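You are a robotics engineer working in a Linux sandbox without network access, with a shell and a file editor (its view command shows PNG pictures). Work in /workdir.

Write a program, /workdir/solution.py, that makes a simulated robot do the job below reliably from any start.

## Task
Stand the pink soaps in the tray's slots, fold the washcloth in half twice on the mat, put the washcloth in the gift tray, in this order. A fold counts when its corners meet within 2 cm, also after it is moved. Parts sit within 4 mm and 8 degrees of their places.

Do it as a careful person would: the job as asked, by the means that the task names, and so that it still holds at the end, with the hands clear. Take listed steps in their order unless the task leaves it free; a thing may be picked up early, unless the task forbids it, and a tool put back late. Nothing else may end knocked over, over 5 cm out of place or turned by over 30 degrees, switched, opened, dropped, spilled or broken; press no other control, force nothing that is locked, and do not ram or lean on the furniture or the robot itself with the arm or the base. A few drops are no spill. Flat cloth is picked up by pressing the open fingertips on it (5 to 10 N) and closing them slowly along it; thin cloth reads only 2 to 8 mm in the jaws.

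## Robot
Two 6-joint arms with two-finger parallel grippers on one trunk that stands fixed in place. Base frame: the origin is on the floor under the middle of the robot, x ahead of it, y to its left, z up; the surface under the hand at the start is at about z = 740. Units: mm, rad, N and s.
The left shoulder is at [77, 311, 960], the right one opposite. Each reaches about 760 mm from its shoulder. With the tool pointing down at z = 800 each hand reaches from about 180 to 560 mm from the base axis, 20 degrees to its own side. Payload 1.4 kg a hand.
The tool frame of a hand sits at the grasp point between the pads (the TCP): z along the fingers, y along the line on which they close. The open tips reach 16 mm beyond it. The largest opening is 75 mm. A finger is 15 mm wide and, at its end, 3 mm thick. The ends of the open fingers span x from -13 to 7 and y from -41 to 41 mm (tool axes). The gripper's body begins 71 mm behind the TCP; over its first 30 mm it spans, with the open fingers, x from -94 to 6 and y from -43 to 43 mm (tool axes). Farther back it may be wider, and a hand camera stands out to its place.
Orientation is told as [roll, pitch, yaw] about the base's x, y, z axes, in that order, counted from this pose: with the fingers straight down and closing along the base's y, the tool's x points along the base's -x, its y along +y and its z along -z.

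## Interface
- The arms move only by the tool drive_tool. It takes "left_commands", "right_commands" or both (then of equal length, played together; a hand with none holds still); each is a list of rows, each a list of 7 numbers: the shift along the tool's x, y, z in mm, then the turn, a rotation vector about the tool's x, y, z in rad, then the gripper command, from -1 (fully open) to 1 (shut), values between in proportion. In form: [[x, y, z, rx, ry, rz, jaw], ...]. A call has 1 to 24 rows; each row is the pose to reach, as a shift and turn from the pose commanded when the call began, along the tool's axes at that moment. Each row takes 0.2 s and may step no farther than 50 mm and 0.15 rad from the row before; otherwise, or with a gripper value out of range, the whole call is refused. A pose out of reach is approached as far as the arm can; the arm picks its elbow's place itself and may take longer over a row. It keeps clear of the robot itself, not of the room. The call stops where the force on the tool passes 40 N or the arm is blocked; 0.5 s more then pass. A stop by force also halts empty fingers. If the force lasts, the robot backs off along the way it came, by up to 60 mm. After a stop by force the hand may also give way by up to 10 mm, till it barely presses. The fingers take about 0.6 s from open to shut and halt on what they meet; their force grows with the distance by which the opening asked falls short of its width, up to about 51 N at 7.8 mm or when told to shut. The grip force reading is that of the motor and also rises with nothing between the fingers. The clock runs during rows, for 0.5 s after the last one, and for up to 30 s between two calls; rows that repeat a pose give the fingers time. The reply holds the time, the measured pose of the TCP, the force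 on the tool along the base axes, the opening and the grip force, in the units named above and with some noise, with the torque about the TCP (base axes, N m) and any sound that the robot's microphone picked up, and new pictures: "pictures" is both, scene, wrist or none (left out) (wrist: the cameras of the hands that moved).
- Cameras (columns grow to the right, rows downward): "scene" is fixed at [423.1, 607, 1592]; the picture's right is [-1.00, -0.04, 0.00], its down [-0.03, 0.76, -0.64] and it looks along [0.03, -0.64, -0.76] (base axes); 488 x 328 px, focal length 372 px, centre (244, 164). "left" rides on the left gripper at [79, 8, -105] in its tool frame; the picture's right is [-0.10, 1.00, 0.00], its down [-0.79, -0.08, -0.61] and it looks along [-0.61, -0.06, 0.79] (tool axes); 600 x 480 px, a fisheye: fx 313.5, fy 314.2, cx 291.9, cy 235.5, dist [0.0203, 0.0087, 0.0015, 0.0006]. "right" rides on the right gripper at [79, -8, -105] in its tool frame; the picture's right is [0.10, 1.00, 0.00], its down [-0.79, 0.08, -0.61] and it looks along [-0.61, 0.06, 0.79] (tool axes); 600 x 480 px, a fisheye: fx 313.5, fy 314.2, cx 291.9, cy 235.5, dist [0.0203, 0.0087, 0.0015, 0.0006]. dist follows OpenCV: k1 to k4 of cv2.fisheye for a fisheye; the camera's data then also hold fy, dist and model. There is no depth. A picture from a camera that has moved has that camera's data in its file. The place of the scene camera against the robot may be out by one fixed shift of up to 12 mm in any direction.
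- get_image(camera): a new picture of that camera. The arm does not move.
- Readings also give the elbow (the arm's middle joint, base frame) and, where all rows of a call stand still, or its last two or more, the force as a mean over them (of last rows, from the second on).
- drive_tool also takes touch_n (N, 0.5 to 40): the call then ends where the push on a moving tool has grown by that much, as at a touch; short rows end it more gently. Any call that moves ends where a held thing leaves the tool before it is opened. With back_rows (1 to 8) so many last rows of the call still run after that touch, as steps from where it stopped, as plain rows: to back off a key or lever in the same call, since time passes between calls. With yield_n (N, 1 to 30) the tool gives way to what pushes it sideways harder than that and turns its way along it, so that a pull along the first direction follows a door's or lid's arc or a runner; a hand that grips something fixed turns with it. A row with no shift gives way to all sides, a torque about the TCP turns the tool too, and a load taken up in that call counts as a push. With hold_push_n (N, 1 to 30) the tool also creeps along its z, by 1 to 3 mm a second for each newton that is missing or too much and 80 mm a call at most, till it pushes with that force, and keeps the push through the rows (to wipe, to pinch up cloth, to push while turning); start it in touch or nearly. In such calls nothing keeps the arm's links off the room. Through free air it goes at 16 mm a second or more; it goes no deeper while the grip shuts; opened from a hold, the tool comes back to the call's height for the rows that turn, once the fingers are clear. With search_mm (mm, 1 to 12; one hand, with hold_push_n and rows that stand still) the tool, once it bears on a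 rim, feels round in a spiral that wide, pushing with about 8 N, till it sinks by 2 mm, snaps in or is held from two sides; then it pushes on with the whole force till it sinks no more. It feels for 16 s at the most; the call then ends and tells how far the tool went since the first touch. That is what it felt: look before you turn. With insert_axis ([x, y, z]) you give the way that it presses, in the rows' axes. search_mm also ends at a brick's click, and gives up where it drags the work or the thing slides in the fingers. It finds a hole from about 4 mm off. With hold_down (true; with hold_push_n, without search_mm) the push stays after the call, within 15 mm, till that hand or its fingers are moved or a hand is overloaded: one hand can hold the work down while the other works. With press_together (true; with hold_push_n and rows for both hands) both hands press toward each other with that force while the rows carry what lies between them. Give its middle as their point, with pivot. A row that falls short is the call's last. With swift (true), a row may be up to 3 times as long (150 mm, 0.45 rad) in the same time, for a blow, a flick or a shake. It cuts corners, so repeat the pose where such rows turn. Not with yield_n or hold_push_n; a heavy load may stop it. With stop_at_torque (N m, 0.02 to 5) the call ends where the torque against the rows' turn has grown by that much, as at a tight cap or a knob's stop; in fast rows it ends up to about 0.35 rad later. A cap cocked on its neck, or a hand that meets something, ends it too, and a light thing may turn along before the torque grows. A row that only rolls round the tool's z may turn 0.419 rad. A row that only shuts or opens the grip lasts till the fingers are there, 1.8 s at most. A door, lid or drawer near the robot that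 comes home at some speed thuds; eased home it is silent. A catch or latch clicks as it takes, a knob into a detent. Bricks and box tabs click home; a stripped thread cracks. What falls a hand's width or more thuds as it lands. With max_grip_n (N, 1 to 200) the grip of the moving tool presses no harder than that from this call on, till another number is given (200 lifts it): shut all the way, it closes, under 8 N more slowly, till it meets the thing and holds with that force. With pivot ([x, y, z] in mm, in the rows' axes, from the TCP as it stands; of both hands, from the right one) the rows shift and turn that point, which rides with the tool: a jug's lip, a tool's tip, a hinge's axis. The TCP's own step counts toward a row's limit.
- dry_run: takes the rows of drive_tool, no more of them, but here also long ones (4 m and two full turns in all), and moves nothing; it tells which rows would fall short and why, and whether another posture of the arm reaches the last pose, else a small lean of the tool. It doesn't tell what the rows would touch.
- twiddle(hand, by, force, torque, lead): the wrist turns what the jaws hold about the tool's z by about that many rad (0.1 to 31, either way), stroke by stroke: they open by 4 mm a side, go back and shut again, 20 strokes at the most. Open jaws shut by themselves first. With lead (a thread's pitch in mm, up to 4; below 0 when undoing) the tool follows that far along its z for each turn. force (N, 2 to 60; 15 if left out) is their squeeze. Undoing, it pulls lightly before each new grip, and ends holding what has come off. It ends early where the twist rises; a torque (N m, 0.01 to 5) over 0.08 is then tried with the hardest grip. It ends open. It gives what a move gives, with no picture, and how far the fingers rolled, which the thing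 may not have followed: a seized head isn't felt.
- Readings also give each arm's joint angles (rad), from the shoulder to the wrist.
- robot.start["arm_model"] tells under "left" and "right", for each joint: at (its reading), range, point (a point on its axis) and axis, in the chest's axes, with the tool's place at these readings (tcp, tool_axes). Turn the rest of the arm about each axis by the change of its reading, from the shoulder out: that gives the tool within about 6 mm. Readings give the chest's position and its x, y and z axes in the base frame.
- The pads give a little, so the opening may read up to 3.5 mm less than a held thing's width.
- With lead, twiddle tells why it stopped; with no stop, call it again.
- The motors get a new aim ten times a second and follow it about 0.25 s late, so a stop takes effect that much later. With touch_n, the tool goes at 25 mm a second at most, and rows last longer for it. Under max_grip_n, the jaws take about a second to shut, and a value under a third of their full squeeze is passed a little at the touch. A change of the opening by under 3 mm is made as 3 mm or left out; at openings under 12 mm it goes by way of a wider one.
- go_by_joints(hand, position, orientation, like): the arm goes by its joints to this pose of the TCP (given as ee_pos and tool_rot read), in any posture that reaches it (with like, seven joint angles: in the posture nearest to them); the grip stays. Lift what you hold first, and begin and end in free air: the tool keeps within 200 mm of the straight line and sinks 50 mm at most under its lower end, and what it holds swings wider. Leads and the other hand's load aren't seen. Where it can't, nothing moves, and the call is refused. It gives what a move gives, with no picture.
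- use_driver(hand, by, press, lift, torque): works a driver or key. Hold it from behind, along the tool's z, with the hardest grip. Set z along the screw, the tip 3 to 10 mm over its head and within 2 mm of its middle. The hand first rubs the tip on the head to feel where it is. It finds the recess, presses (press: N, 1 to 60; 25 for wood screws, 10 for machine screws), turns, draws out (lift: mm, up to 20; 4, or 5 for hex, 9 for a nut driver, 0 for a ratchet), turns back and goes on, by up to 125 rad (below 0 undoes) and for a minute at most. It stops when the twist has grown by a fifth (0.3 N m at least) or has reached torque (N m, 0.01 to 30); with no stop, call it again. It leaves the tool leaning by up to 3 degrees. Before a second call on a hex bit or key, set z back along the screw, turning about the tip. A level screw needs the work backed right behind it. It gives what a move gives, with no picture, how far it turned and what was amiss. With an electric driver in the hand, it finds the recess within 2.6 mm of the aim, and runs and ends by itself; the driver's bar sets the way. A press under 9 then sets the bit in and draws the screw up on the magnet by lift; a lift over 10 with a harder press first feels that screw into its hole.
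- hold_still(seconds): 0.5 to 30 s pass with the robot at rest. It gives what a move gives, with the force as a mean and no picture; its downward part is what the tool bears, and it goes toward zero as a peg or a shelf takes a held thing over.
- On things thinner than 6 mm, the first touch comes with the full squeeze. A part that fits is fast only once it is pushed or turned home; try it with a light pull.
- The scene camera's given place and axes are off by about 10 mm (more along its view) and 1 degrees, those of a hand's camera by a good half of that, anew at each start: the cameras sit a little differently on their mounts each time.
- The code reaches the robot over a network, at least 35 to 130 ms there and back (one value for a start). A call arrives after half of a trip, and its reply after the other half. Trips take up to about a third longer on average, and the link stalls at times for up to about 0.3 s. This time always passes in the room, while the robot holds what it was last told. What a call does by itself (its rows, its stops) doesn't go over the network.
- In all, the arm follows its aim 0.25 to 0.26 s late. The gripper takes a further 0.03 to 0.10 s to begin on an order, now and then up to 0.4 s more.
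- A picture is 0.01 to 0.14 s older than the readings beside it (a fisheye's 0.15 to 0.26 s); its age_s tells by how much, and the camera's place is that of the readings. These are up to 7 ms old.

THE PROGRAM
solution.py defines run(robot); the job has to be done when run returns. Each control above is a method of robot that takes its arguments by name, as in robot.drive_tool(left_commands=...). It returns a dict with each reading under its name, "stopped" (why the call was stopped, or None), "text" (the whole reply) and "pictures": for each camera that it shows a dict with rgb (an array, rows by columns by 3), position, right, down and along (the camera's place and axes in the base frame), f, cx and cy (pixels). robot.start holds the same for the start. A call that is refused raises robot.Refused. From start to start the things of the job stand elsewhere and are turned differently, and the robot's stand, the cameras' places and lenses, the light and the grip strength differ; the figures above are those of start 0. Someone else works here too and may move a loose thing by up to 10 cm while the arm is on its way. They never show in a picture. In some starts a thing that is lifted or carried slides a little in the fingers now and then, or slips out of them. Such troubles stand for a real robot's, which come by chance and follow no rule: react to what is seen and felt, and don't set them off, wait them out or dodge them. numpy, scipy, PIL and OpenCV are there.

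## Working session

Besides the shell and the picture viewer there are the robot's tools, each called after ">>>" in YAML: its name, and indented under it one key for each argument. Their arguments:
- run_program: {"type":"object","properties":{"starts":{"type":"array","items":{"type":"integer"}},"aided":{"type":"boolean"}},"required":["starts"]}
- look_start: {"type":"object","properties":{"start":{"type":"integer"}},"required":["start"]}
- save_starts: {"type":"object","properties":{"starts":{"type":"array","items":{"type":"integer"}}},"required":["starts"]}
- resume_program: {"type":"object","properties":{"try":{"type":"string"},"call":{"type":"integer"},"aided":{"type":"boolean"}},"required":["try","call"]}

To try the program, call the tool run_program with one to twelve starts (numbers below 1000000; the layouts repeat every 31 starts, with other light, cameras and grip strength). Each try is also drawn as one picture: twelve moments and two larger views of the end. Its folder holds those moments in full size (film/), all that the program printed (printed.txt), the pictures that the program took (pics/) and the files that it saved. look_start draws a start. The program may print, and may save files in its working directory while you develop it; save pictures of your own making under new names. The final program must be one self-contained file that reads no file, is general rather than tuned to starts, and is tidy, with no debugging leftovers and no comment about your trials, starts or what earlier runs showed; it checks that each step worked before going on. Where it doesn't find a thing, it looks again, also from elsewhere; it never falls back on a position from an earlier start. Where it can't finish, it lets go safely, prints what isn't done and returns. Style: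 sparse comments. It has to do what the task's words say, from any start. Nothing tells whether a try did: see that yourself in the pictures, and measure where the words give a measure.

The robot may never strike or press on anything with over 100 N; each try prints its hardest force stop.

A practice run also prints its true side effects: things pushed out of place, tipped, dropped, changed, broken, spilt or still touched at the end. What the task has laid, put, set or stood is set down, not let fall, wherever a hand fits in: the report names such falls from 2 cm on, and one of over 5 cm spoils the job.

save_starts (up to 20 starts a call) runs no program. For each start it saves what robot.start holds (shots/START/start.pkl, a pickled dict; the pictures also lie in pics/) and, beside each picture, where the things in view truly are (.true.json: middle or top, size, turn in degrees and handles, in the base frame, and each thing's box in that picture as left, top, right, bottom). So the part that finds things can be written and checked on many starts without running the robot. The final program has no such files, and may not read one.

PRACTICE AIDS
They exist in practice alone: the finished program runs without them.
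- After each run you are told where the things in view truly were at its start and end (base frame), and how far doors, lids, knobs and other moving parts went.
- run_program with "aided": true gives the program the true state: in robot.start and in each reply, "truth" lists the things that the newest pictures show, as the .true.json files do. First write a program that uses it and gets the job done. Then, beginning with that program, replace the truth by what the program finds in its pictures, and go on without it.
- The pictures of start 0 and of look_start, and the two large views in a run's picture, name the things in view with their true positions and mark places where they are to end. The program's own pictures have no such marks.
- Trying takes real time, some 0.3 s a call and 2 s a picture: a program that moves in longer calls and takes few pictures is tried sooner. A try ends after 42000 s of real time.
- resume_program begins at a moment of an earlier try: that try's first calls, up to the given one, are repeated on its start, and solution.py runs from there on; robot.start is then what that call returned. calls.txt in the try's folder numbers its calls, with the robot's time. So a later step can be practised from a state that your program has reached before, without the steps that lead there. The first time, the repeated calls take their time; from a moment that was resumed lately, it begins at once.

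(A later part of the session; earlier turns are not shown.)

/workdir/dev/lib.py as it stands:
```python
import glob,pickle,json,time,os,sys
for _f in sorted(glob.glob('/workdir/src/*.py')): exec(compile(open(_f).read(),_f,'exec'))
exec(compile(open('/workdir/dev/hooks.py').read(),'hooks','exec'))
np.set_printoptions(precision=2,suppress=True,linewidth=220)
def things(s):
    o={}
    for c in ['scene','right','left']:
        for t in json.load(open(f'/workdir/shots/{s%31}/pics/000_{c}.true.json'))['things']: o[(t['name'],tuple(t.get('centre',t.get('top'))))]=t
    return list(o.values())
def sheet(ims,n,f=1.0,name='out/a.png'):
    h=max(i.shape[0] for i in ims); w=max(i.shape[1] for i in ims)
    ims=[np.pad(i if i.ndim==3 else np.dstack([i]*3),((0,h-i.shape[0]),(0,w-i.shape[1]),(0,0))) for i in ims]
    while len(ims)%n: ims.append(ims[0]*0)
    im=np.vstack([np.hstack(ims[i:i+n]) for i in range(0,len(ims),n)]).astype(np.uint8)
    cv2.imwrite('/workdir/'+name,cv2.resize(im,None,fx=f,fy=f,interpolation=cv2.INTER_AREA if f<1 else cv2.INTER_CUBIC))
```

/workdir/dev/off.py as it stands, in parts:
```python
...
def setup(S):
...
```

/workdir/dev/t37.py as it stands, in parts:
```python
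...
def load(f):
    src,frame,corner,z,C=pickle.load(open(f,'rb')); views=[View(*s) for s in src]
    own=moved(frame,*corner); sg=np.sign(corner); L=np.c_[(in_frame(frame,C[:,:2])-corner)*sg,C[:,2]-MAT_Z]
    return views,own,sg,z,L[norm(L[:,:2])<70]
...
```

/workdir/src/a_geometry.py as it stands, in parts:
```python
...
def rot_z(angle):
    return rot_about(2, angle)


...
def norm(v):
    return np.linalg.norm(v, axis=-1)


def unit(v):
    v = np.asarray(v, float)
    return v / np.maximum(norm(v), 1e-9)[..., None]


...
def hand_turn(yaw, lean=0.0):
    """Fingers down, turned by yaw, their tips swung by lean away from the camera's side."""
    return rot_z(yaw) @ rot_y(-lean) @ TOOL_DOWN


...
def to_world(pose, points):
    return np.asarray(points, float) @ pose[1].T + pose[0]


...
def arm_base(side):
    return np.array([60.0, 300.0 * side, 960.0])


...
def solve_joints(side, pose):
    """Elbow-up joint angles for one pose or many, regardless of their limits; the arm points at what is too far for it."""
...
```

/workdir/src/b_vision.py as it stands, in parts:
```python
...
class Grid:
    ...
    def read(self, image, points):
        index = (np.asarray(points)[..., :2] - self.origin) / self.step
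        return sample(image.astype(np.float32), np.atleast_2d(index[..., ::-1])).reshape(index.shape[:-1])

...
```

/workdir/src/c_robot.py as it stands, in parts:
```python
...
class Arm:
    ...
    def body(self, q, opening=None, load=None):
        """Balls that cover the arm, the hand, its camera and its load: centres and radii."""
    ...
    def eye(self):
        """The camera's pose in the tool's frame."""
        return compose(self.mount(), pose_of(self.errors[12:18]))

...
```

```bash
cd /workdir; cat src/c_robot.py
```

```text
# ---------------------------------------------------------------- the arms

JOINT_LAG = np.array([3.7, 12.0, 5.5, 4.0, 4.5, 5.5]) * 1e-3
JOINT_STIFFNESS = np.array([80, 80, 80, 15, 10, 10]) * 1e3
OPEN_TIPS = np.array([[5.7, -39.0, 13.5], [5.7, 39.0, 13.5]])
FINGERTIP = np.array([0.0, 0.0, FINGER_REACH])
# An arm's errors: shift and turn of its base, joint offsets, shift and turn of its camera, play of its first joint.
ERROR_SIGMAS = np.r_[12, 6, 4, [0.012] * 3, 0.01, 0.02, 0.02, 0.05, 0.015, 0.04, [6] * 3, [0.009] * 3, 0.003]
# A finger's section at its tip and at its root: z, its ends in x, its thickness.
FINGER_SECTIONS = np.array([[FINGER_REACH, -8, 7, 3], [-68, -70, 7, 16]])
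HAND_BALLS = np.array([[x, y, -82, 16] for x in (-82, -44, -6) for y in (-38, 0, 38)]
                      + [[-44, 0, -118, 36], [-44, 0, -160, 36]]
                      + [[x, 0, -122, 10] for x in (15, 35, 55)] + [[88, 0, -118, 22]], float)
MOUNTING_PLATE = Box((np.array([45.0, 0.0, 860.0]), np.eye(3)), [136, 400, 40])
LINE_OF_SIGHT = unit([-0.33, 0.0, 0.94])


def pose_of(vector):
    return vector[:3], rot(vector[3:6])


def finger_points(opening, bulk=1.0):
    """Points along the edges of the two fingers."""
    z, back, front, thick = np.linspace(*FINGER_SECTIONS, 8).T * [[1], [1], [1], [bulk]]
    return np.array([np.c_[np.concatenate([back, front] * 2), sign * (opening / 2 + np.r_[0 * z, 0 * z, thick, thick]), np.tile(z, 4)]
                     for sign in (-1, 1)])


class Arm:
    """One arm. Joint angles are as the motors read them, poses are where the hand truly is.

    The joints are soft, so the command (aim) leads the wanted angles (goal) by what friction holds
    back (way), by a learnt correction (trim) and by what it takes to press on something (push).
    """

    def __init__(self, name, start):
        self.name, self.side = name, SIDE[name]
        self.errors = np.zeros(len(ERROR_SIGMAS))
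        self.way = np.zeros(6)
        self.white = self.hidden = self.tips = None
        self.load = np.zeros((0, 3))
        self.mounts = []
        self.read(start)
        self.restart()
        self.jaw = self.width

    def read(self, reply):
        q = np.delete(reply[self.name + "_joint angles"], 2)
        roll, pitch, yaw = reply[self.name + "_tool_rot"]
        (p, R), points, axes = chain(self.side, q)
        miss = np.r_[reply[self.name + "_ee_pos"] - p, rotvec(rot_z(yaw) @ rot_y(pitch) @ rot_x(roll) @ TOOL_DOWN @ R.T)]
        weight = np.repeat([1 / 0.1, 1 / 0.0015], 3)
        J = np.vstack([np.cross(axes, p - points).T, axes.T]) * weight[:, None]
        self.q = q + np.linalg.solve(J.T @ J + np.eye(6) / 0.0008 ** 2, J.T @ (miss * weight))
        self.width = reply[self.name + "_width"]
        self.force = np.array(reply.get(self.name + "_mean force", reply[self.name + "_force"]), float)

    def restart(self):
        """After a stop the robot's command is where the hand has got to."""
        self.goal, self.aim = self.q, chain(self.side, self.q)[0]
        self.trim, self.push, self.checks = np.zeros(6), np.zeros(3), 0

    def check_aim(self):
        """In free air the readings tell where the command must be."""
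        told = chain(self.side, self.q + JOINT_LAG * self.way)[0]
        self.checks = self.checks + 1 if norm(told[0] - self.aim[0]) < 20 else 0
        self.aim = blend(self.aim, told, max(1 / (self.checks + 1), 0.15))

    def base_error(self):
        shift, turn = pose_of(self.errors)
        return arm_base(self.side) + shift - turn @ arm_base(self.side), turn

    def offsets(self, way):
        return self.errors[6:12] + np.r_[self.errors[18] * way, np.zeros(5)]

    def pose_at(self, q, way=0.0):
        return compose(self.base_error(), chain(self.side, q + self.offsets(way))[0])

    @property
    def pose(self):
        return self.pose_at(self.q, self.way[0])

    @property
    def target(self):
        return self.pose_at(self.goal, self.way[0])

    @property
    def tip(self):
        return to_world(self.pose, FINGERTIP)

    def joints(self, pose, way=0.0):
        return solve_joints(self.side, compose(inverse(self.base_error()), pose)) - self.offsets(way)

    def margin(self, pose):
        return joint_margin(self.joints(pose))

    def body(self, q, opening=None, load=None):
        """Balls that cover the arm, the hand, its camera and its load: centres and radii."""
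        tool, joints, axes = chain(self.side, q + self.offsets(0))
        ends = np.moveaxis(joints, -2, 0)
        links = [a + t * (b - a) for a, b, n in zip(ends[1:], ends[2:], (3, 6, 2)) for t in np.linspace(0, 1, n + 1)[1:]]
        links.append(ends[4] + 52 * self.side * axes[..., 4, :])
        fingers = finger_points(self.width if opening is None else opening).reshape(-1, 3)
        hand = np.vstack([HAND_BALLS[:, :3], fingers, self.load if load is None else load])
        centres = np.concatenate([np.stack(links, -2), carried(tool, hand)], -2)
        radii = np.r_[[45] * 3, [38] * 9, HAND_BALLS[:, 3], np.zeros(len(hand) - len(HAND_BALLS))]
        return to_world(self.base_error(), centres), radii

    def mount(self):
        shifts, turns = zip(*self.mounts)
        return np.mean(shifts, axis=0), rot(np.mean([rotvec(R @ turns[0].T) for R in turns], axis=0)) @ turns[0]

    def eye(self):
        """The camera's pose in the tool's frame."""
        return compose(self.mount(), pose_of(self.errors[12:18]))

    def camera_pose(self, given, q, way):
        on_tool = compose(inverse(chain(self.side, q)[0]), given)
        return compose(self.pose_at(q, way), compose(on_tool, pose_of(self.errors[12:18])))

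    def error_twists(self, camera, q, way, about):
        """How a point that rides with the camera moves with each of the arm's errors."""
        _, points, axes = chain(self.side, q + self.offsets(way))
        joints = [twist(a, p, about) for a, p in zip(axes, points)]
        base = frame_twists((arm_base(self.side), np.eye(3)), about)
        return np.array(base + joints + frame_twists(camera, about) + [way * joints[0]]).T

    def lead_to(self, q, jaw, push):
        """The command that leads on to these joint angles: a pose and an opening."""
        self.way = np.clip(self.way + (q - self.goal) / 0.0015, -1, 1)
        self.goal, self.jaw, self.push = q, jaw, push
        tool, points, axes = chain(self.side, q)
        torque = np.cross(axes, to_world(tool, FINGERTIP) - points) @ push
        self.aim = chain(self.side, q + JOINT_LAG * self.way + self.trim + torque / JOINT_STIFFNESS)[0]
        return self.aim, jaw


def in_sight(rays, R):
    """Whether the camera of a hand that is turned by R shows what lies along these rays, past the open fingers."""
    across, aside, _ = np.moveaxis(unit(rays) @ R, -1, 0)
    return (across < 0.03) & (np.abs(aside) < 0.62) & (across > np.where(np.abs(aside) > 0.42, -0.6, -0.47))


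def drive_row(origin, pose, opening):
    p, R = compose(inverse(origin), pose)
    return [*p, *rotvec(R), float(np.clip(1 - 2 * opening / FULL_OPENING, -1, 1))]


def rows_needed(a, b):
    return int(max(norm(b[0] - a[0]) / 48, norm(rotvec(b[1] @ a[1].T)) / 0.125)) + 1


def pace(paths, step):
    """Resample joint paths of equal length into rows of at most step mm that ease in and out."""
    effort = 1e-6
    for arm, path in paths.items():
        p, R = chain(arm.side, path)[0]
        turn = np.maximum(np.linalg.norm(np.diff(R, axis=0), axis=(1, 2)) / np.sqrt(2), np.abs(np.diff(path, axis=0)).max(1))
        effort = np.maximum(effort, np.maximum(norm(np.diff(p, axis=0)) / step, turn / min(0.11, 0.006 * step)))
    done = np.r_[0, np.cumsum(effort)]
    speeds = np.ones(int(np.ceil(done[-1] + (1.0 if done[-1] > 0.5 else 0))))
    speeds[[0, -1]] = 0.5
    marks = np.cumsum(speeds) / speeds.sum() * done[-1]
    return {arm: np.array([np.interp(marks, done, joint) for joint in path.T]).T for arm, path in paths.items()}


class Rig:
    """The robot's two arms and three cameras, and what they have to keep clear of."""

    def __init__(self, robot):
        self.robot = robot
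        self.left, self.right = self.arms = [Arm(name, robot.start) for name in SIDE]
        self.mat, self.looks = None, 0
        self.scene_pose = given_pose(self.picture("scene"))
        self.scene_white = None
        for arm in self.arms:
            arm.mounts.append(compose(inverse(chain(arm.side, arm.q)[0]), given_pose(self.picture(arm.name))))

    def other(self, arm):
        return self.left if arm is self.right else self.right

    def room(self, body, things=(), floor=MAT_Z):
        """How far a body keeps from the walls, the robot's plate, a level floor and some things."""
        centres, radii = body
        gaps = [centres[..., 2] - floor] + [thing.gap(centres) for thing in (MOUNTING_PLATE, *things)]
        if self.mat is not None:
            local = to_local(self.mat, centres)
            gaps += [local[..., 1] - BENCH_RIGHT, BENCH_BACK - local[..., 0]]
        return (np.min(gaps, axis=0) - radii).min(-1)

    def gap(self, joints):
        """The room between the two arms at these joint angles; an arm that isn't named stays where it is."""
        (a, first), (b, second) = (arm.body(joints.get(arm, arm.q)) for arm in self.arms)
        some = (first > 0) | (np.arange(len(first)) % 8 == 3), (second > 0) | (np.arange(len(second)) % 8 == 3)
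        apart = norm(a[..., some[0], None, :] - b[..., None, some[1], :])
        return (apart - np.maximum(first[some[0], None], 8) - np.maximum(second[some[1]], 8)).min((-1, -2))

    def call(self, control, **arguments):
        reply = getattr(self.robot, control)(**arguments)
        _T['n'] += 1; _T['t'] = reply.get('time_s', _T['t']); _T['truth'] = reply.get('truth') or _T.get('truth')  #dev
        if reply['stopped'] or 'reach' in reply['text'] or 'sound' in reply['text'] or 'heard' in reply['text']: note('  !', [l for l in reply['text'].split('\n') if not l.startswith(('left_', 'right_', 'chest', 'time', 'left joints', 'right joints'))])  #dev
        if "left_ee_pos" in reply:
            for arm in self.arms:
                arm.read(reply)
        return reply

    def play(self, paths, jaws=None, pushes=None, **options):
        """Play rows of joint angles. Openings and pushes are given for each row, or reached evenly. False if stopped."""
        count = len(next(iter(paths.values())))
        stops = {}
        for arm, path in paths.items():
            jaw, push = (jaws or {}).get(arm, arm.jaw), np.asarray((pushes or {}).get(arm, arm.push), float)
            stops[arm] = [(arm.aim, arm.jaw), *map(arm.lead_to, path, jaw if np.ndim(jaw) else np.linspace(arm.jaw, jaw, count + 1)[1:],
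                                                   push if push.ndim > 1 else np.linspace(arm.push, push, count + 1)[1:])]
        splits = np.max([[rows_needed(a[0], b[0]) for a, b in zip(own, own[1:])] for own in stops.values()], axis=0)
        stops = {arm: own[:1] + [(blend(a[0], b[0], (k + 1) / n), b[1]) for a, b, n in zip(own, own[1:], splits) for k in range(n)]
                 for arm, own in stops.items()}
        for part in np.array_split(np.arange(splits.sum()), np.ceil(splits.sum() / 24)):
            commands = {arm.name + "_commands": [drive_row(own[part[0]][0], *own[i + 1]) for i in part] for arm, own in stops.items()}
            if self.call("drive_tool", **commands, **options)["stopped"]:
                for arm in paths:
                    arm.restart()
                return False
        return True

    def stay(self, arms, rows, jaws=None, pushes=None, **options):
        return self.play({arm: [arm.goal] * rows for arm in arms}, jaws, pushes, **options)

    def path_through(self, arm, poses):
        """Joint angles along straight lines from the hand's target through some poses."""
        stops = [arm.target] + list(poses)
        dense = [blend(a, b, t) for a, b in zip(stops, stops[1:]) for t in np.linspace(0, 1, 9)[1:]]
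        path, way = [arm.goal], arm.way[0]
        for pose in dense:
            way = np.clip(way + (arm.joints(pose, way)[0] - path[-1][0]) / 0.006, -1, 1)
            path.append(arm.joints(pose, way))
        if joint_margin(np.array(path)).min() < -0.12 or norm(arm.pose_at(path[-1])[0] - stops[-1][0]) > 20:
            raise Surprise("a place is out of the %s arm's reach" % arm.name)

    def follow(self, routes, step=25.0, jaws=None, pushes=None, **options):
        """Move the hands in straight lines through lists of poses of equal length."""
        return self.play(pace({arm: self.path_through(arm, poses) for arm, poses in routes.items()}, step), jaws, pushes, **options)

    def settle(self, goals, tolerance=1.5, tries=3):
        """Come down onto poses, again and again from the same side, till the readings agree with them sideways."""
        for attempt in range(tries):
            paths = {}
            for arm, pose in goals.items():
                if attempt == 0 or self.miss(arm, pose) > tolerance:
                    q = arm.joints(pose, 1.0)
                    lift = arm.joints(shifted(pose, 14 * UP), 1.0) - q
                    back = np.where(lift > 0, 1, -1) * np.maximum(np.abs(lift), 0.014) * [0, 1, 1, 1, 1, 1] - [0.008, 0, 0, 0, 0, 0]
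                    if attempt:
                        arm.trim = np.clip(arm.trim + (q - arm.q) * (1.0 if attempt == 1 else 0.6), -0.04, 0.04)
                    start = pace({arm: np.array([arm.goal, q + back])}, 25.0)[arm]
                    paths[arm] = list(start) + [q + back * t for t in (1.0, 0.6, 0.25, 0.0)]
            if not paths:
                break
            count = max(map(len, paths.values()))
            self.play({arm: path[:1] * (count - len(path)) + path for arm, path in paths.items()})
            note('   settle', *[(np.r_[arm.pose[0] - pose[0], np.degrees(rotvec(arm.pose[1] @ pose[1].T))]) for arm, pose in goals.items()])  #dev

    def miss(self, arm, pose):
        return max(norm((arm.pose[0] - pose[0])[:2]), 60 * norm(rotvec(arm.pose[1] @ pose[1].T)))

    def swing(self, goals, jaws=None, floor=800.0):
        """Travel by the joints, bending the way till it clears the walls, the other arm and all that is lower than floor."""
        t = np.linspace(0, 1, 25)[:, None]
        paths = {arm: arm.goal + t * (q - arm.goal) for arm, q in goals.items()}
        bends = np.random.default_rng(0).normal(size=(400, 6)) * np.linspace(0, 0.55, 400)[:, None]
        for arm, straight in paths.items():
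            best = -np.inf
            for bend in bends:
                path = straight + np.sin(np.pi * t) * bend
                if joint_margin(path).min() >= min(0.0, joint_margin(straight).min()):
                    rooms = np.array([self.room(arm.body(path), floor=floor), self.gap({**paths, arm: path})])
                    wanted = np.minimum(np.minimum(rooms[:, :1] + 120 * t.T, rooms[:, -1:] + 120 * (1 - t.T)), 35)
                    if (rooms - wanted).min() > best:
                        best, chosen = (rooms - wanted).min(), path
                    if best > -3:
                        break
            if best < -3: note('  swing shortfall', arm.name, best)  #dev
            if best < -25:
                raise Trouble("the %s arm has no free way" % arm.name)
            paths[arm] = chosen
            arm.trim = np.zeros(6)
        if not self.play(pace(paths, 36.0), jaws, {arm: np.zeros(3) for arm in goals}):
            return False
        for arm in goals:
            arm.check_aim()
        return True

    def rest_joints(self, arm):
        yaw = 0.45 if arm is self.left else -0.1
        return solve_joints(arm.side, (arm_base(arm.side) + rot_z(yaw) @ [215, 0, 50], hand_turn(yaw, 0.15)))

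    def park(self, *arms):
        goals = {arm: self.rest_joints(arm) for arm in arms if np.abs(arm.q - self.rest_joints(arm)).max() > 0.1}
        if goals:
            self.swing(goals)

    def draw_back(self):
        """Open and lift the hands that are down on the bench."""
        for arm in self.arms:
            if arm.tip[2] < MAT_Z + 45:
                self.stay([arm], 3, {arm: max(arm.width, 30)}, {arm: np.zeros(3)})
                self.play(pace({arm: np.array([arm.q, arm.joints(shifted(arm.pose, 70 * UP))])}, 18))

    def picture(self, camera):
        return self.call("get_image", camera=camera)["pictures"][camera]

    def view(self, arm):
        picture = self.picture(arm.name)
        pose = arm.camera_pose(given_pose(picture), arm.q, arm.way[0])
        view = View(picture, pose, arm.white, self.hidden_by_fingers(arm, picture))
        view.source = (picture, pose, arm.white, self.hidden_by_fingers(arm, picture))  #dev
        return view

    def look(self, arm, target, distance, count, radius=0.0):
        """Views from above of all within a radius of a point, at about that distance and from places well apart."""
        random = np.random.default_rng(self.looks)
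        self.looks += 1
        yaw, lean, roll, reach, x, y = random.uniform([-np.pi, -0.4, -0.4, 0.8, -0.6, -0.6], [np.pi, 1.2, 0.4, 1.25, 0.6, 0.6], (6000, 6)).T
        R = hand_turn(yaw, lean) @ rot_x(roll)
        eye = target + radius * np.c_[x, y, 0 * x] - R @ LINE_OF_SIGHT * distance * reach[:, None]
        q = arm.joints((eye - R @ arm.eye()[0], R))
        fine = joint_margin(q) > 0.1
        fine[fine] = (self.room(arm.body(q[fine], FULL_OPENING), floor=800) > 30) & (self.gap({arm: q[fine]}) > 40)
        ring = np.arange(12) * np.pi / 6
        rays = target + radius * np.c_[np.cos(ring), np.sin(ring), 0 * ring] - eye[fine, None]
        shown = in_sight(rays, R[fine])
        worth = shown * -unit(rays)[..., 2] * np.minimum(distance / norm(rays), 1) ** 0.5
        q, eye, seen, views = q[fine], eye[fine], np.zeros(len(ring)), []
        for _ in range(count if fine.any() else 0):
            apart = np.min([norm(eye - view.pose[0]) / distance for view in views] + [np.full(len(q), 0.6)], axis=0)
            need = 0.35 ** seen
            best = np.argmax(3 * worth @ need / need.sum() + (1 if radius else 2) * apart - 0.12 * norm(q - arm.q))
            self.swing({arm: q[best]}, {} if len(arm.load) else {arm: FULL_OPENING})
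            seen += shown[best]
            views.append(self.view(arm))
        return views

    def look_from(self, arm, target, side, points, floor=785.0):
        """A close view of a target and some points about it, as nearly from a given side as the arm allows."""
        random = np.random.default_rng(self.looks)
        self.looks += 1
        yaw, lean, roll, distance, x, y = random.uniform([-np.pi, -0.9, -0.7, 150, -0.16, -0.35], [np.pi, 1.2, 0.7, 280, 0.25, 0.35], (80000, 6)).T
        R = hand_turn(yaw, lean) @ rot_x(roll)
        back = -turned(R, unit(LINE_OF_SIGHT + np.c_[x, y, 0 * x]))
        eye = target + back * distance[:, None]
        costs = np.where(in_sight(points - eye[:, None], R).all(-1), norm(back - side) + distance / 700, np.inf)
        some = np.argsort(costs)[:4000]
        q = arm.joints((eye[some] - R[some] @ arm.eye()[0], R[some]))
        fine = (joint_margin(q) > 0.08) & np.isfinite(costs[some])
        fine[fine] = (self.room(arm.body(q[fine], FULL_OPENING), floor=floor) > 25) & (self.gap({arm: q[fine]}) > 40)
        if not fine.any():
            raise Surprise("the %s hand can't get a close view" % arm.name)
        self.swing({arm: q[fine][np.argmin(costs[some][fine] + 0.04 * norm(q[fine] - arm.q))]}, {arm: FULL_OPENING}, floor)
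        return self.view(arm)

    def hidden_by_fingers(self, arm, picture):
        if arm.hidden is None:
            return None
        hidden = arm.hidden.astype(np.uint8)
        lens = View(picture, arm.eye(), arm.white)
        if arm.width < FULL_OPENING - 3:
            hidden[:int(lens.project([0, 0, -68])[1]) - 25] = 0
            cv2.fillConvexPoly(hidden, cv2.convexHull(cv2.findNonZero(hidden)), 1)
        for points in filter(len, [*finger_points(max(arm.width, 0), 1.8), arm.load]):
            cv2.fillConvexPoly(hidden, cv2.convexHull(np.int32(lens.project(points))), 1)
        return cv2.dilate(hidden, disc(3)) > 0

    def scene_view(self):
        picture = self.picture("scene")
        view = View(picture, self.scene_pose, self.scene_white, self.hidden_by_arms(View(picture, self.scene_pose, 0)))
        view.source = (picture, self.scene_pose, self.scene_white, view.open < 0.5)  #dev
        return view

    def hidden_by_arms(self, view):
        hidden = np.zeros(view.grey.shape, np.uint8)
        for arm in self.arms:
            for centre, radius in zip(*arm.body(arm.q)):
                depth = to_local(view.pose, centre)[2]
                if depth > 100:
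                    cv2.circle(hidden, tuple(map(int, view.project(centre))), int((radius + 14) * view.focal[0] / depth), 1, -1)
        return hidden > 0


# ---------------------------------------------------------------- calibration

class Survey:
    """Finds the arms' and cameras' errors, and the mat, from how the mat looks at various poses of the hands."""

    def __init__(self, rig):
        self.rig = rig
        self.sights, self.misfits = [], []
        self.mat = self.first_mat = None

    def run(self):
        rig = self.rig
        rig.stay(rig.arms, 2, {arm: FULL_OPENING for arm in rig.arms})
        rig.park(*rig.arms)
        rig.mat = self.mat = self.first_mat = self.locate_mat()
        for arm in rig.arms:
            self.tour(arm)
            rig.park(arm)
        self.align_scene()
        rig.mat = self.mat

    def locate_mat(self):
        rig = self.rig
        fit = find_mat(rig.scene_view())
        for arm, yaw in itertools.product(rig.arms, (0.6, 0.0)):
            if fit is None:
                turn = -arm.side * yaw
                rig.swing({arm: solve_joints(arm.side, (arm_base(arm.side) + rot_z(turn) @ [300, 0, 70], hand_turn(turn, 0.15)))})
                fit = find_mat(rig.view(arm))
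                rig.park(arm)
        if fit is None:
            raise Trouble("the mat was not found")
        return at_height(fit.pose[0], MAT_Z), rot_z(heading(fit.pose[1][:, 0]))

    def outlooks(self, arm, count):
        """Joint angles, as unlike as possible, at which the camera has the mat in sight; in the order of a short tour."""
        random = np.random.default_rng(count)
        options = []
        for _ in range(2500):
            yaw, lean, roll, height = random.uniform([-2, -0.35, -0.45, 885], [2, 0.75, 0.45, 1010])
            R = hand_turn(yaw - 0.6 * arm.side, lean) @ rot_x(roll)
            aim = R @ LINE_OF_SIGHT
            eye = self.mat[0] + [*random.uniform(-50, 50, 2), 0] - aim * (height + (R @ arm.eye()[0])[2] - MAT_Z) / -aim[2]
            pose = eye - R @ arm.eye()[0], R
            q = arm.joints(pose)
            if joint_margin(q) > 0.12 and aim[2] < -0.6 and eye[2] > 900 and pose[0][0] > 240 and abs(q[5]) < 1.5 and q[0] > -0.3:
                if self.rig.room(arm.body(q), floor=800) > 45 and self.rig.gap({arm: q}) > 50:
                    options.append(q)
        if len(options) < count:
            raise Trouble("the %s hand can't get a view of the mat" % arm.name)
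        options = np.array(options)
        chosen = [options[norm(options - np.median(options, axis=0)).argmin()]]
        while len(chosen) < count:
            chosen.append(options[norm((options[:, None] - chosen) * [1.5, 1, 1, 1, 1.5, 0.6]).min(1).argmax()])
        order, left = [chosen[0]], chosen[1:]
        while left:
            order.append(left.pop(int(np.argmin([np.abs(q - order[-1]).max() for q in left]))))
        return order

    def tour(self, arm):
        """Look at the mat from more and more places, till enough of the sights agree."""
        rig, shots = self.rig, []
        for count in (9, 6, 5):
            for q in self.outlooks(arm, count):
                rig.swing({arm: q}, floor=830)
                picture = rig.picture(arm.name)
                shots.append((picture, arm.q, arm.way[0]))
                arm.mounts.append(compose(inverse(chain(arm.side, arm.q)[0]), given_pose(picture)))
            keep('tour_' + arm.name, shots[-count:])  #dev
            self.digest(arm, shots)
            if sum(sight[0] is arm and misfit < 10 for sight, misfit in zip(self.sights, self.misfits)) >= 7:
                return
        raise Trouble("the %s hand's camera doesn't show the mat well enough" % arm.name)

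    def digest(self, arm, shots):
        views = [View(picture, given_pose(picture)) for picture, _, _ in shots]
        arm.white = np.median([view.white for view in views], axis=0)
        arm.tips, gripper = fingertips([view.grey / view.level for view in views])
        arm.hidden = cv2.dilate(gripper.astype(np.uint8), disc(2)) > 0
        arm.lens = views[0]
        for reaches in (None, (12, 8, 5, 3, 3)):
            self.sights = [sight for sight in self.sights if sight[0] is not arm]
            for picture, q, way in shots:
                view = View(picture, arm.camera_pose(given_pose(picture), q, way), arm.white, arm.hidden)
                fit = find_mat(view) if reaches is None else Fit([view], mat_model, self.mat, [8, 8, 8, 0.03, 0.03, 0.03], reaches)
                if fit is not None and fit.support >= 70 and norm(fit.pose[0] - self.mat[0]) < 90:
                    self.sights.append((arm, given_pose(picture), q, way, compose(inverse(view.pose), fit.pose), fit.information))
            self.solve()
        note(arm.name, 'errors', arm.errors[:3], np.degrees(arm.errors[3:12]), arm.errors[12:15], np.degrees(arm.errors[15:]), 'misfits', np.array(self.misfits), 'mat', self.mat[0], np.degrees(heading(self.mat[1][:, 0])))  #dev

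    def solve(self):
        arms, size = self.rig.arms, len(ERROR_SIGMAS)
        prior = np.r_[ERROR_SIGMAS, ERROR_SIGMAS, 30, 30, 0.05] ** -2
        for iteration in range(10):
            drift = np.r_[arms[0].errors, arms[1].errors, (self.mat[0] - self.first_mat[0])[:2], rotvec(self.mat[1] @ self.first_mat[1].T)[2]]
            H, b = np.diag(prior), prior * drift
            self.misfits = []
            for arm, given, q, way, relative, information in self.sights:
                camera = arm.camera_pose(given, q, way)
                centre, R = compose(camera, relative)
                miss = np.r_[centre - self.mat[0], rotvec(R @ self.mat[1].T)]
                miss[5] = wrap(miss[5], np.pi / 2)
                shake = np.array(frame_twists(camera, centre)).T * np.repeat([0.35, 0.0008], 3)
                W = np.linalg.inv(shake @ shake.T + 0.4 ** 2 * np.linalg.inv(information + np.diag(np.repeat([1e-4, 1.0], 3))))
                self.misfits.append(np.sqrt(miss @ W @ miss))
                W = W / (1 + miss @ W @ miss / (16 + 1e4 * 0.2 ** iteration))
                J = np.zeros((6, len(prior)))
                J[:, arms.index(arm) * size + np.arange(size)] = arm.error_twists(camera, q, way, centre)
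                J[[0, 1, 5], [-3, -2, -1]] = -1
                H, b = H + J.T @ W @ J, b + J.T @ W @ miss
            for index, arm in enumerate(arms):
                if arm.tips is not None:
                    miss = self.tip_miss(arm, np.zeros(6))
                    J = np.zeros((4, len(prior)))
                    J[:, index * size + np.arange(12, 18)] = np.array([self.tip_miss(arm, 1e-4 * e) - miss for e in np.eye(6)]).T / 1e-4
                    weight = 0.3 / (1 + miss @ miss / (25 + 1e4 * 0.2 ** iteration))
                    H, b = H + weight * J.T @ J, b + weight * J.T @ miss
            step = -np.linalg.solve(H, b)
            for index, arm in enumerate(arms):
                arm.errors = arm.errors + step[index * size:(index + 1) * size]
            self.mat = self.mat[0] + [*step[-3:-1], 0], rot_z(step[-1]) @ self.mat[1]

    def tip_miss(self, arm, change):
        arm.lens.pose = compose(arm.mount(), pose_of(arm.errors[12:18] + change))
        return (arm.lens.project(OPEN_TIPS) - arm.tips).ravel()

    def align_scene(self):
        view = self.rig.scene_view()
        fit = find_mat(view)
        self.rig.scene_white = view.white
        if fit is not None and norm(fit.pose[0] - self.mat[0]) < 90:
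            self.rig.scene_pose = compose(self.mat, compose(inverse(fit.pose), view.pose))
```

```bash
cd /workdir; grep -h "tray?" runs/058_start1[0346]/log.txt | awk '{print $4,$5}' | tr '\n' ';'; echo; cat src/e_cloth_sight.py
```

```text
0 3260;0 56;0 1694;0 1427;0 1903;0 1780;0 3285;0 285;0 1050;0 2644;0 3202;0 0;0 0;0 0;0 0;0 0;0 0;0 0;0 3336;0 1690;0 1358;0 1371;0 2877;0 3275;0 1340;0 1570;
# ---------------------------------------------------------------- seeing the cloth
# A frame of the cloth is [x, y, heading, hand]; hand is 1, or -1 where its y axis is mirrored.
# A stop of the fingers is [x, y, z, the heading along which they close].

CLOTH_HALF = 137.75
FLAT, HALF, QUARTER = CLOTH_HALF * np.array([[1, 1], [0.5, 1], [0.5, 0.5]])
LAYER = 6.0
HEM = 1.0


def direction(angle):
    return np.stack([np.cos(angle), np.sin(angle)], -1)


def placed(frames, stops, z=MAT_Z):
    """Stops that are given in the cloth's frame, in the base frame; for one frame or many."""
    x, y, turn, hand = np.moveaxis(np.asarray(frames, float), -1, 0)[..., None]
    a, b, height, closing = np.asarray(stops, float).T
    c, s = np.cos(turn), np.sin(turn)
    return np.stack(np.broadcast_arrays(x + c * a - s * hand * b, y + s * a + c * hand * b, z + height, turn + hand * closing), -1)


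def spots(frame, xy, z):
    """Points that are given in the cloth's frame, in the base frame."""
    xy = np.asarray(xy, float)
    return placed(frame, np.pad(xy.reshape(-1, 2), ((0, 0), (0, 2))), z)[:, :3].reshape(*xy.shape[:-1], 3)


def moved(frames, along=0.0, across=0.0, turn=0.0, hand=1):
    """Frames shifted along their own axes, turned and mirrored."""
    stop = placed(frames, [[along, across, 0, turn]])[..., 0, :]
    return np.stack([stop[..., 0], stop[..., 1], stop[..., 3], np.asarray(frames)[..., 3] * hand], -1)


def in_frame(frame, points):
    out = direction(frame[2])
    return (points - frame[:2]) @ np.array([out, frame[3] * out[::-1] * [-1, 1]]).T


def rim(half, step=8.0, inset=10.0):
    """Stops round a rectangle, heading out of it; and for each the side that it is on."""
    stops = []
    for side in range(4):
        out, reach, span = direction(side * np.pi / 2), half[side % 2], half[1 - side % 2] - inset
        stops += [[*(reach * out + t * out[::-1] * [-1, 1]), 0, side * np.pi / 2] for t in np.linspace(-span, span, int(2 * span / step) + 1)]
    return np.array(stops), np.round(np.array(stops)[:, 3] / (np.pi / 2)).astype(int)


def edges_across(view, points):
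    """For strips of points that run out of the cloth: the index at which its top layer ends, and at which all of it does."""
    seen = ndimage.minimum_filter1d(view.look_up(view.open, points).min(-1) > 0.9, 13)
    cloth = view.look_up(view.yellow(), points).mean(-1) > 0.5
    slope = ndimage.gaussian_filter1d(view.look_up(np.log(view.grey + 2), points).mean(-1), 2.0, order=1)
    sharp = np.abs(slope - ndimage.median_filter(slope, (1, 41))) * seen
    peaks = (sharp > max(0.007, 7 * np.median(sharp))) & (sharp == ndimage.maximum_filter1d(sharp, 9))
    found = np.full((len(points), 2), np.nan)
    for ends, rims, inside, visible in zip(found, peaks, cloth, seen):
        outer = np.argmax(~inside & visible) - 4
        if outer > 20 and visible[outer - 20:outer].all():
            ends[:] = min([*np.nonzero(rims)[0], outer]), outer
    return found


def line_start(along, across):
    """Where the straight line begins that most of these points lie on."""
    known = np.isfinite(across)
    if known.mean() < 0.5:
        raise Surprise("a corner of the washcloth can't be made out")
    slopes = np.linspace(-0.25, 0.25, 51)[:, None]
    starts = across[known] - slopes * along[known]
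    middles = np.median(starts, axis=1, keepdims=True)
    return middles[np.argmin(np.minimum(np.abs(starts - middles), 1.5).mean(1) + 2 * np.abs(slopes[:, 0])), 0]


def corner_layers(view, frame, corner, z):
    """From a view straight down on a corner of the cloth: where in the frame its top layer ends, and where all layers do."""
    out, across = np.sign(corner), np.arange(-48, 30, 0.25)
    top, outer = np.array(corner, float), np.array(corner, float)
    for first in (30, 9):
        along = first + np.arange(0, 40, 4.0)
        for k in (0, 1):
            inward = along[:, None, None] + np.arange(-4, 4.1, 0.5)
            strips = np.broadcast_arrays(corner[k] + out[k] * across[:, None], top[1 - k] - out[1 - k] * inward)[::1 - 2 * k]
            ends = across[0] + 0.25 * edges_across(view, spots(frame, np.stack(strips, -1), z))
            top[k], outer[k] = (corner[k] + out[k] * (line_start(along, end) - HEM) for end in ends.T)
    return top, outer


def edge_end(view, frame, corner, z, k):
    """Follow the outline along the edge that faces the frame's axis k toward a corner: where does it first turn off?"""
    out, steps = np.sign(corner), np.arange(-45, 35, 0.25)
    strips = np.broadcast_arrays(steps, steps[:, None])[::1 - 2 * k]
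    points = spots(frame, corner + out * np.stack(strips, -1), z)
    labels = ndimage.label(cv2.morphologyEx(np.uint8(view.look_up(view.yellow(), points) > 0.5), cv2.MORPH_OPEN, disc(3)))[0]
    cloth = (labels == labels[0, 0]) & (labels > 0)
    if not cloth.any() or cloth[-1].any() or cloth[:, -1].any():
        raise Surprise("a corner of the washcloth can't be made out")
    reach = np.where(cloth, steps, -99).max(1)
    score = ndimage.uniform_filter1d(reach, 5) + 0.7 * steps
    last = score[:np.argmax(np.maximum.accumulate(score) - score > 0.8) + 1].argmax()
    return corner + out * (np.array([reach[max(last - 8, 0)], steps[last] + 1])[::1 - 2 * k] - HEM)


class Outline:
    """The cloth as seen from above in some views, at the height of its edges."""

    def __init__(self, views, near, z):
        self.grid, self.z = Grid(near, np.array([320, 320]), 1.25), z
        points = self.grid.points(z)
        seen = np.array([view.look_up(view.open, points) for view in views]) > 0.99
        share = np.where(seen, [view.look_up(view.yellow(), points) for view in views], 1).min(0) * seen.any(0)
        labels, count = ndimage.label(cv2.morphologyEx((share > 0.5).astype(np.uint8), cv2.MORPH_OPEN, disc(2)))
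        if count == 0:
            raise Surprise("the washcloth was not found")
        self.mask = ndimage.binary_fill_holes(labels == np.bincount(labels.ravel())[1:].argmax() + 1)
        self.depth = ndimage.distance_transform_edt(self.mask) * self.grid.step
        self.area = self.mask.sum() * self.grid.step ** 2
        self.centre = self.grid.xy[self.mask].mean(0)
        contour = max(cv2.findContours(self.mask.astype(np.uint8), cv2.RETR_EXTERNAL, cv2.CHAIN_APPROX_NONE)[0], key=len)[:, 0, ::-1]
        self.whole = ndimage.minimum_filter(seen.any(0), 7, mode="constant")[tuple(contour.T)].mean() > 0.99
        contour = ndimage.gaussian_filter1d(self.grid.place(contour), 1.5, axis=0, mode="wrap")
        length = np.r_[0, np.cumsum(norm(np.diff(contour, axis=0)))]
        self.contour = np.array([np.interp(np.arange(0, length[-1]), length, axis) for axis in contour.T]).T

    def beyond(self, stops, reach=30.0):
        """How far beyond each stop, along its heading, the cloth ends."""
        steps = np.arange(0.25 - reach, reach, 0.5)[:, None]
        return 0.5 * self.grid.read(self.mask, stops[:, None, :2] + steps * direction(stops[:, 3])[:, None]).sum(1) - reach

    def fit(self, frame, stops):
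        """The frame in which the stops lie on the outline, and how far that is from each."""
        slopes = np.c_[direction(stops[:, 3]), stops[:, 0] * np.sin(stops[:, 3]) - stops[:, 1] * np.cos(stops[:, 3])]
        for scale in (20, 10, 5, 3, 2, 2):
            miss = self.beyond(placed(frame, stops))
            weights = 1 / np.sqrt(1 + (miss / scale) ** 2)
            frame = moved(frame, *np.linalg.lstsq(slopes * weights[:, None], miss * weights, rcond=1e-4)[0])
        return frame, self.beyond(placed(frame, stops))

    def extremes(self):
        """The four points of the outline that span the most."""
        hull = cv2.convexHull(self.contour[::3].astype(np.float32))[:, 0]
        spans = hull - hull[:, None]
        areas = spans[:, :, None, 0] * spans[:, None, :, 1] - spans[:, :, None, 1] * spans[:, None, :, 0]
        i, j = np.unravel_index(np.ptp(areas, axis=2).argmax(), areas.shape[:2])
        return hull[[i, j, areas[i, j].argmax(), areas[i, j].argmin()]]

    def flat_frame(self, guess):
        """The frame of a cloth that lies about as guessed; None unless it is smooth all round."""
        frame, miss = self.fit(np.r_[self.centre, guess[2:]], rim(FLAT, 4, 14)[0])
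        miss = ndimage.median_filter(miss, 7, mode="wrap")
        note('  flat?', frame, np.percentile(miss, [0, 4, 50, 96, 100]))  #dev
        return frame if miss.min() > -7 and miss.max() < 9 else None

    def folded_frame(self, guess, half, creases):
        """The frame of a folded cloth that lies about as guessed, laid along its creases; and how far each side is off."""
        stops, side = rim(half, 5, 22)
        frame = np.r_[self.centre, guess[2:]]
        for _ in range(2):
            frame = self.fit(frame, stops[np.isin(side, creases)])[0]
            miss = self.beyond(placed(frame, stops))
            off = np.array([np.median(miss[side == k]) for k in range(4)])
        note('  folded?', frame, off, [np.percentile(miss[side == k], [5, 95]).round().tolist() for k in range(4)])  #dev
        return frame, off

    def corners(self):
        """What may be corners of the cloth: place, heading into the cloth and doubt, the likeliest first."""
        def chord(first, last):
            return np.roll(self.contour, -last, axis=0) - np.roll(self.contour, -first, axis=0)

        def between(a, b):
            return np.abs(wrap(heading(a) - heading(b)))

        ahead, behind = unit(chord(6, 26)), unit(chord(-6, -26))
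        inward = unit(ahead + behind)
        obtuse, blunt = between(ahead, behind) - np.pi / 2, np.abs(between(chord(0, 9), chord(0, -9)) - between(ahead, behind))
        askew = np.minimum(np.abs(between(chord(6, 100), chord(-6, -100)) - np.pi / 2), 0.5)
        doubt = 0.3 * obtuse + 2.5 * np.maximum(obtuse, 0) + blunt + 2.5 * askew
        doubt += 1.5 * np.minimum(norm(self.contour[:, None] - self.extremes()).min(1) / 30, 1)
        doubt[self.grid.read(self.depth, self.contour + 25 * inward) < 8] = np.inf
        best = np.nonzero((doubt == ndimage.minimum_filter1d(doubt, 61, mode="wrap")) & (doubt < 4.5))[0]
        return [(at_height(self.contour[i], MAT_Z), heading(inward[i]), doubt[i]) for i in best[np.argsort(doubt[best])]]

    def agrees_with(self, view):
        """Whether a later view shows the cloth in the same place."""
        points = self.grid.points(self.z)
        there = (self.depth > 8) & view.sees(points)
        return there.sum() < 300 or view.look_up(np.maximum(view.yellow(), 1 - view.lit), points)[there].mean() > 0.93
```

```bash
cd /workdir; ls runs/058_start14/pics | grep scene | head -20; python3 - <<'EOF'
import glob,json,cv2,numpy as np
ims=[]
for s in (14,10,13,16):
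    f=sorted(glob.glob(f'/workdir/runs/058_start{s}/pics/*scene.png'))[3]
    print(json.load(open(f.replace('.png','.json'))).get('position'))
    ims.append(cv2.imread(f))
cv2.imwrite('/workdir/out/a.png',np.vstack([np.hstack(ims[:2]),np.hstack(ims[2:])]))
EOF
```

```text
000_scene.json
000_scene.png
001_scene.json
001_scene.png
006_scene.json
006_scene.png
061_scene.json
061_scene.png
062_scene.json
062_scene.png
194_scene.json
194_scene.png
204_scene.json
204_scene.png
205_scene.json
205_scene.png
213_scene.json
213_scene.png
222_scene.json
222_scene.png
[176.1, 679.9, 1405.2]
[557.5, 776.1, 1333.4]
[655.1, 758.8, 1407.4]
[754.7, 462.8, 1385.3]
```

View /workdir/out/a.png

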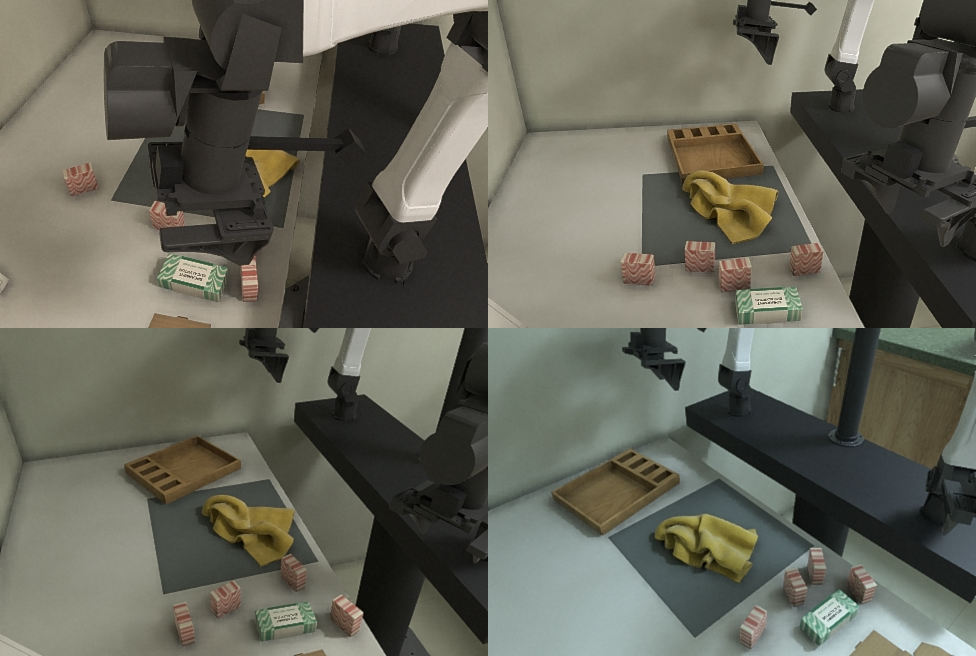

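```bash
cd /workdir; for s in 10 13 14 16; do grep "VARIANT\|turned" runs/058_start$s/log.txt | sed 's/.*VARIANT//; s/.*turned/turned/' | paste - - | head -4; done; python3 dev/t58.py 054 | cut -c1-8,128-; cat dev/off.py | head -60
```

```text
 (-42, 0, 75, 75)	turned 9 [ 1.89 12.59]
 (-42, -11, 64, 64)	turned -8 [-2.42  9.23]
 (-42, 0, 75, 62)	turned -14 [14.77 25.2 ]
 (-13, 0, 75, 62)	turned 4 [13.92 31.62]
 (-13, 0, 75, 62)	turned -7 [3.97 4.  ]
 (-42, 0, 75, 75)	turned -5 [ 1.14 19.25]
 (-42, -11, 64, 64)	turned 10 [-4.36 10.95]
 (-42, 0, 75, 62)	turned 9 [ 9.56 16.41]
 (-42, 0, 75, 75)	turned 7 [ 5.54 14.08]
 (-42, -11, 64, 64)	turned 13 [-3.1   7.32]
 (-42, 0, 75, 62)	turned 14 [-2.84 19.74]
 (-13, 0, 75, 62)	turned 14 [ 9.31 11.6 ]
 (-42, 0, 75, 62)	turned 12 [ 2.99 17.8 ]
 (-13, 0, 75, 62)	turned 4 [11.25  6.03]
 (-42, 0, 75, 75)	turned 3 [ 9.55 -2.6 ]
 (-42, -11, 64, 64)	turned -8 [ 7.38 -1.36]
054_21   /  4  -1   1  14 | led mid -47 -37 z [26 28 38 65] end -60 -74
054_22   /  3  -3   3  14 | led mid -45 -47 z [26 34 50 74] end -66 -73
054_4    / -7   3  -3   0 | led mid -53 -39 z [17 35 48 75] end -70 -61
054_8    / 10   2  -2  12 | led mid -49 -48 z [24 29 43 76] end -66 -72
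057_1    /  6  -0   0  12 | led mid -53 -55 z [16 21 28 56] end -71 -74
057_23   / 16   4  -4   6 | led mid -42 -49 z [ 6 17 38 72] end -66 -66
057_25   / 11   5  -5  11 | led mid -35 -52 z [19 30 53 64] end -58 -72
057_3    /  0   2  -2  -0 | led mid -62 -33 z [24 28 32 72] end -64 -60
057_7    /  4  -0   0  10 | led mid -49 -33 z [20 25 36 73] end -68 -64
057_9    /  8  -2   2   8 | led mid -51 -53 z [ 7 21 45 58] end -69 -72
058_10   / -1  -2   2   2 | led mid -58 -29 z [23 33 39 68] end -66 -66
058_10   / -4  -0   0   2 | led mid -45 -45 z [30 36 50 54] end -45 -70
058_10   / 34  -1   1   0 | led mid -40 -53 z [ 3 26 52 63] end -29 -94
058_10   / 12   6  -6 -32 | led mid -43 -48 z [1 2 2 4] end -42 -50
058_10 - /-52 -16  16 -68 | led mid -34 -23 z [13  2  2 17] end -34 -22
058_10   /  1 -38  38 -52 | led mid -60 -13 z [ 7 14  3 14] end -62 -35
058_10   /-49 -10  10 -59 | led mid -37 -17 z [15  2  2 15] end -40 -17
058_10 - /-58 -16  16 -66 | led mid -28 -19 z [14  2  2 15] end -29 -22
058_13   /  4  -2   2  10 | led mid -51 -39 z [22 27 36 68] end -63 -66
058_13   /  6   1  -1   8 | led mid -52 -32 z [15 21 53 53] end -52 -71
058_13   / 28   0  -0   2 | led mid -32 -42 z [13 17 35 50] end -25 -74
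058_13   / 28   2  -2 -10 | led mid -23 -38 z [14 18 31 59] end -16 -72
058_13   /-12  14 -14 -22 | led mid -15 -20 z [18 22 31 70] end -14 -48
058_13   / -8 -20  20  21 | led mid  -8 -64 z [ 3  3  8 27] end  -4 -68
058_13   /-30   0   0  -2 | led mid -15 -48 z [ 3 24  6 26] end -18 -47
058_13   /-38  -5   5  29 | led mid   2 -49 z [ 3  6 34 33] end -14 -49
058_14   /  6  -2   2   6 | led mid -58 -35 z [13 25 37 64] end -64 -72
058_14   /-10  -2   2   2 | led mid -58 -15 z [17 27 36 61] end -63 -58
058_14   / -9  -3   3  16 | led mid -59 -10 z [24 44 66 72] end -58 -71
058_14   /  4  -4   4  20 | led mid -58 -23 z [15 23 67 65] end -60 -74
058_14   /  2  -6   6  24 | led mid -63 -32 z [20 17 55 50] end -60 -74
058_14   /  4  -8   8  26 | led mid -61 -33 z [19 15 56 51] end -58 -80
058_14 - / -1  -9   9  27 | led mid -57 -30 z [20 14 57 56] end -56 -79
058_14   / 14  -4   4  22 | led mid -57 -19 z [24 22 62 59] end -62 -66
058_14   /-16 -10  10  30 | led mid -69  -8 z [23 29 65 60] end -62 -72
058_16   / 12   8  -8  -2 | led mid -61 -23 z [15 24 37 51] end -62 -54
058_16   /  6  -4   4  12 | led mid -51 -41 z [26 59 27 63] end -62 -68
058_16   / 10   2  -2  18 | led mid -63 -21 z [15 32 43 55] end -64 -66
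058_16   / 16   0   0  19 | led mid -61 -35 z [15 46 57 48] end -61 -67
058_16   / 10  -4   4  22 | led mid -61 -26 z [15 56 61 52] end -60 -68
058_16   / -6 -15  15  -5 | led mid -57 -23 z [24 40 62 68] end -66 -59
058_16   / -2 -14  14  -4 | led mid -72  -7 z [24 38 45 53] end -78 -42
058_16   / -5  -8   8  22 | led mid -66 -41 z [10 37 32 20] end -67 -58
058_16   /-21  18 -18  -5 | led mid -76 -18 z [44 45 60 54] end -80 -49
exec(open('/workdir/dev/lib.py').read())
class Rb:
    def __init__(s,S): s.start=pickle.load(open(f'/workdir/shots/{S}/start.pkl','rb'))
    def get_image(s,camera): return {'stopped':None,'text':'','pictures':s.start['pictures']}
def setup(S):
    rig=Rig(Rb(S)); T=things(S)
    mat=[t for t in T if t['name']=='mat'][0]; tray=[t for t in T if t['name']=='gift tray' and 'centre' in t][0]
    c=np.array(mat['top'],float); yaw=heading(c)+wrap(np.radians(mat['yaw'])-heading(c),np.pi/2)
    rig.mat=(at_height(c,MAT_Z),rot_z(yaw))
    soaps=Soaps(rig); soaps.tray=(at_height(tray['centre'],TABLE_Z),rot_z(np.radians(tray['yaw']))); soaps.filled=[0,1,2,3]
    bar=[t for t in T if 'banded' in t['name']]
    soaps.heaps=[None]+[Box((np.array(b['centre'],float),rot_z(np.radians(b['yaw']))),np.array(b['size'])/2) for b in bar[:1]]
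    for a in rig.arms: a.q=a.goal=rig.rest_joints(a)
    cloth=[t for t in T if t['name']=='washcloth'][0]
    return rig,Washcloth(rig,soaps),cloth,T
```

```bash
cd /workdir; cat > dev/t60.py <<'EOF'
exec(open('/workdir/dev/off.py').read())
for S in range(31):
    rig,cl,c,T=setup(S); arm=rig.left; eye=rig.scene_pose[0]; out=[]
    pts=to_world(rig.mat,np.array([[x,y,0] for x in range(-170,200,40) for y in range(-440,200,40)],float))
    for yaw in (0.0,0.45,0.9,1.35):
        q=solve_joints(arm.side,(arm_base(arm.side)+rot_z(yaw)@[215,0,50],hand_turn(yaw,0.15)))
        cen,rad=arm.body(q)
        d=norm(np.cross(cen-eye,unit(pts-eye)[:,None]))-rad
        out.append((d.min(1)<14).mean())
    print(S,eye.round(),np.round(out,2))
EOF
python3 dev/t60.py
```

```text
0 [ 423.  607. 1592.] [0.06 0.   0.   0.  ]
1 [ 686.  744. 1375.] [0. 0. 0. 0.]
2 [ 797.  469. 1346.] [0. 0. 0. 0.]
3 [ 106.  430. 1645.] [0.18 0.   0.   0.  ]
4 [1059.  109. 1778.] [0. 0. 0. 0.]
5 [ 636.  711. 1434.] [0. 0. 0. 0.]
6 [ 414.  501. 1691.] [0.02 0.   0.   0.  ]
7 [ 602.  590. 1574.] [0. 0. 0. 0.]
8 [ 898. -295. 1578.] [0. 0. 0. 0.]
9 [ 579.  755. 1482.] [0. 0. 0. 0.]
10 [ 558.  776. 1333.] [0. 0. 0. 0.]
11 [ 571.  759. 1457.] [0. 0. 0. 0.]
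12 [ 469.  682. 1347.] [0. 0. 0. 0.]
13 [ 655.  759. 1407.] [0. 0. 0. 0.]
14 [ 176.  680. 1405.] [0.64 0.91 0.79 0.  ]
15 [ 152.  873. 1627.] [0.68 0.83 0.38 0.  ]
16 [ 755.  463. 1385.] [0. 0. 0. 0.]
17 [ 639.  726. 1444.] [0. 0. 0. 0.]
18 [ 638.  701. 1449.] [0. 0. 0. 0.]
19 [ 280.  608. 1594.] [0.33 0.06 0.   0.  ]
20 [ 615.  698. 1531.] [0. 0. 0. 0.]
21 [1178.  465. 1680.] [0. 0. 0. 0.]
22 [ 214.  451. 1627.] [0. 0. 0. 0.]
23 [ 682.  613. 1528.] [0. 0. 0. 0.]
24 [ 666.  597. 1342.] [0. 0. 0. 0.]
25 [ 758.  545. 1326.] [0. 0. 0. 0.]
26 [ 324.  583. 1618.] [0.19 0.01 0.   0.  ]
27 [ 550.  859. 1678.] [0.11 0.02 0.   0.  ]
28 [ 641.  488. 1520.] [0. 0. 0. 0.]
29 [ 445.  727. 1490.] [0.02 0.   0.   0.  ]
30 [ 806.  473. 1568.] [0. 0. 0. 0.]
```

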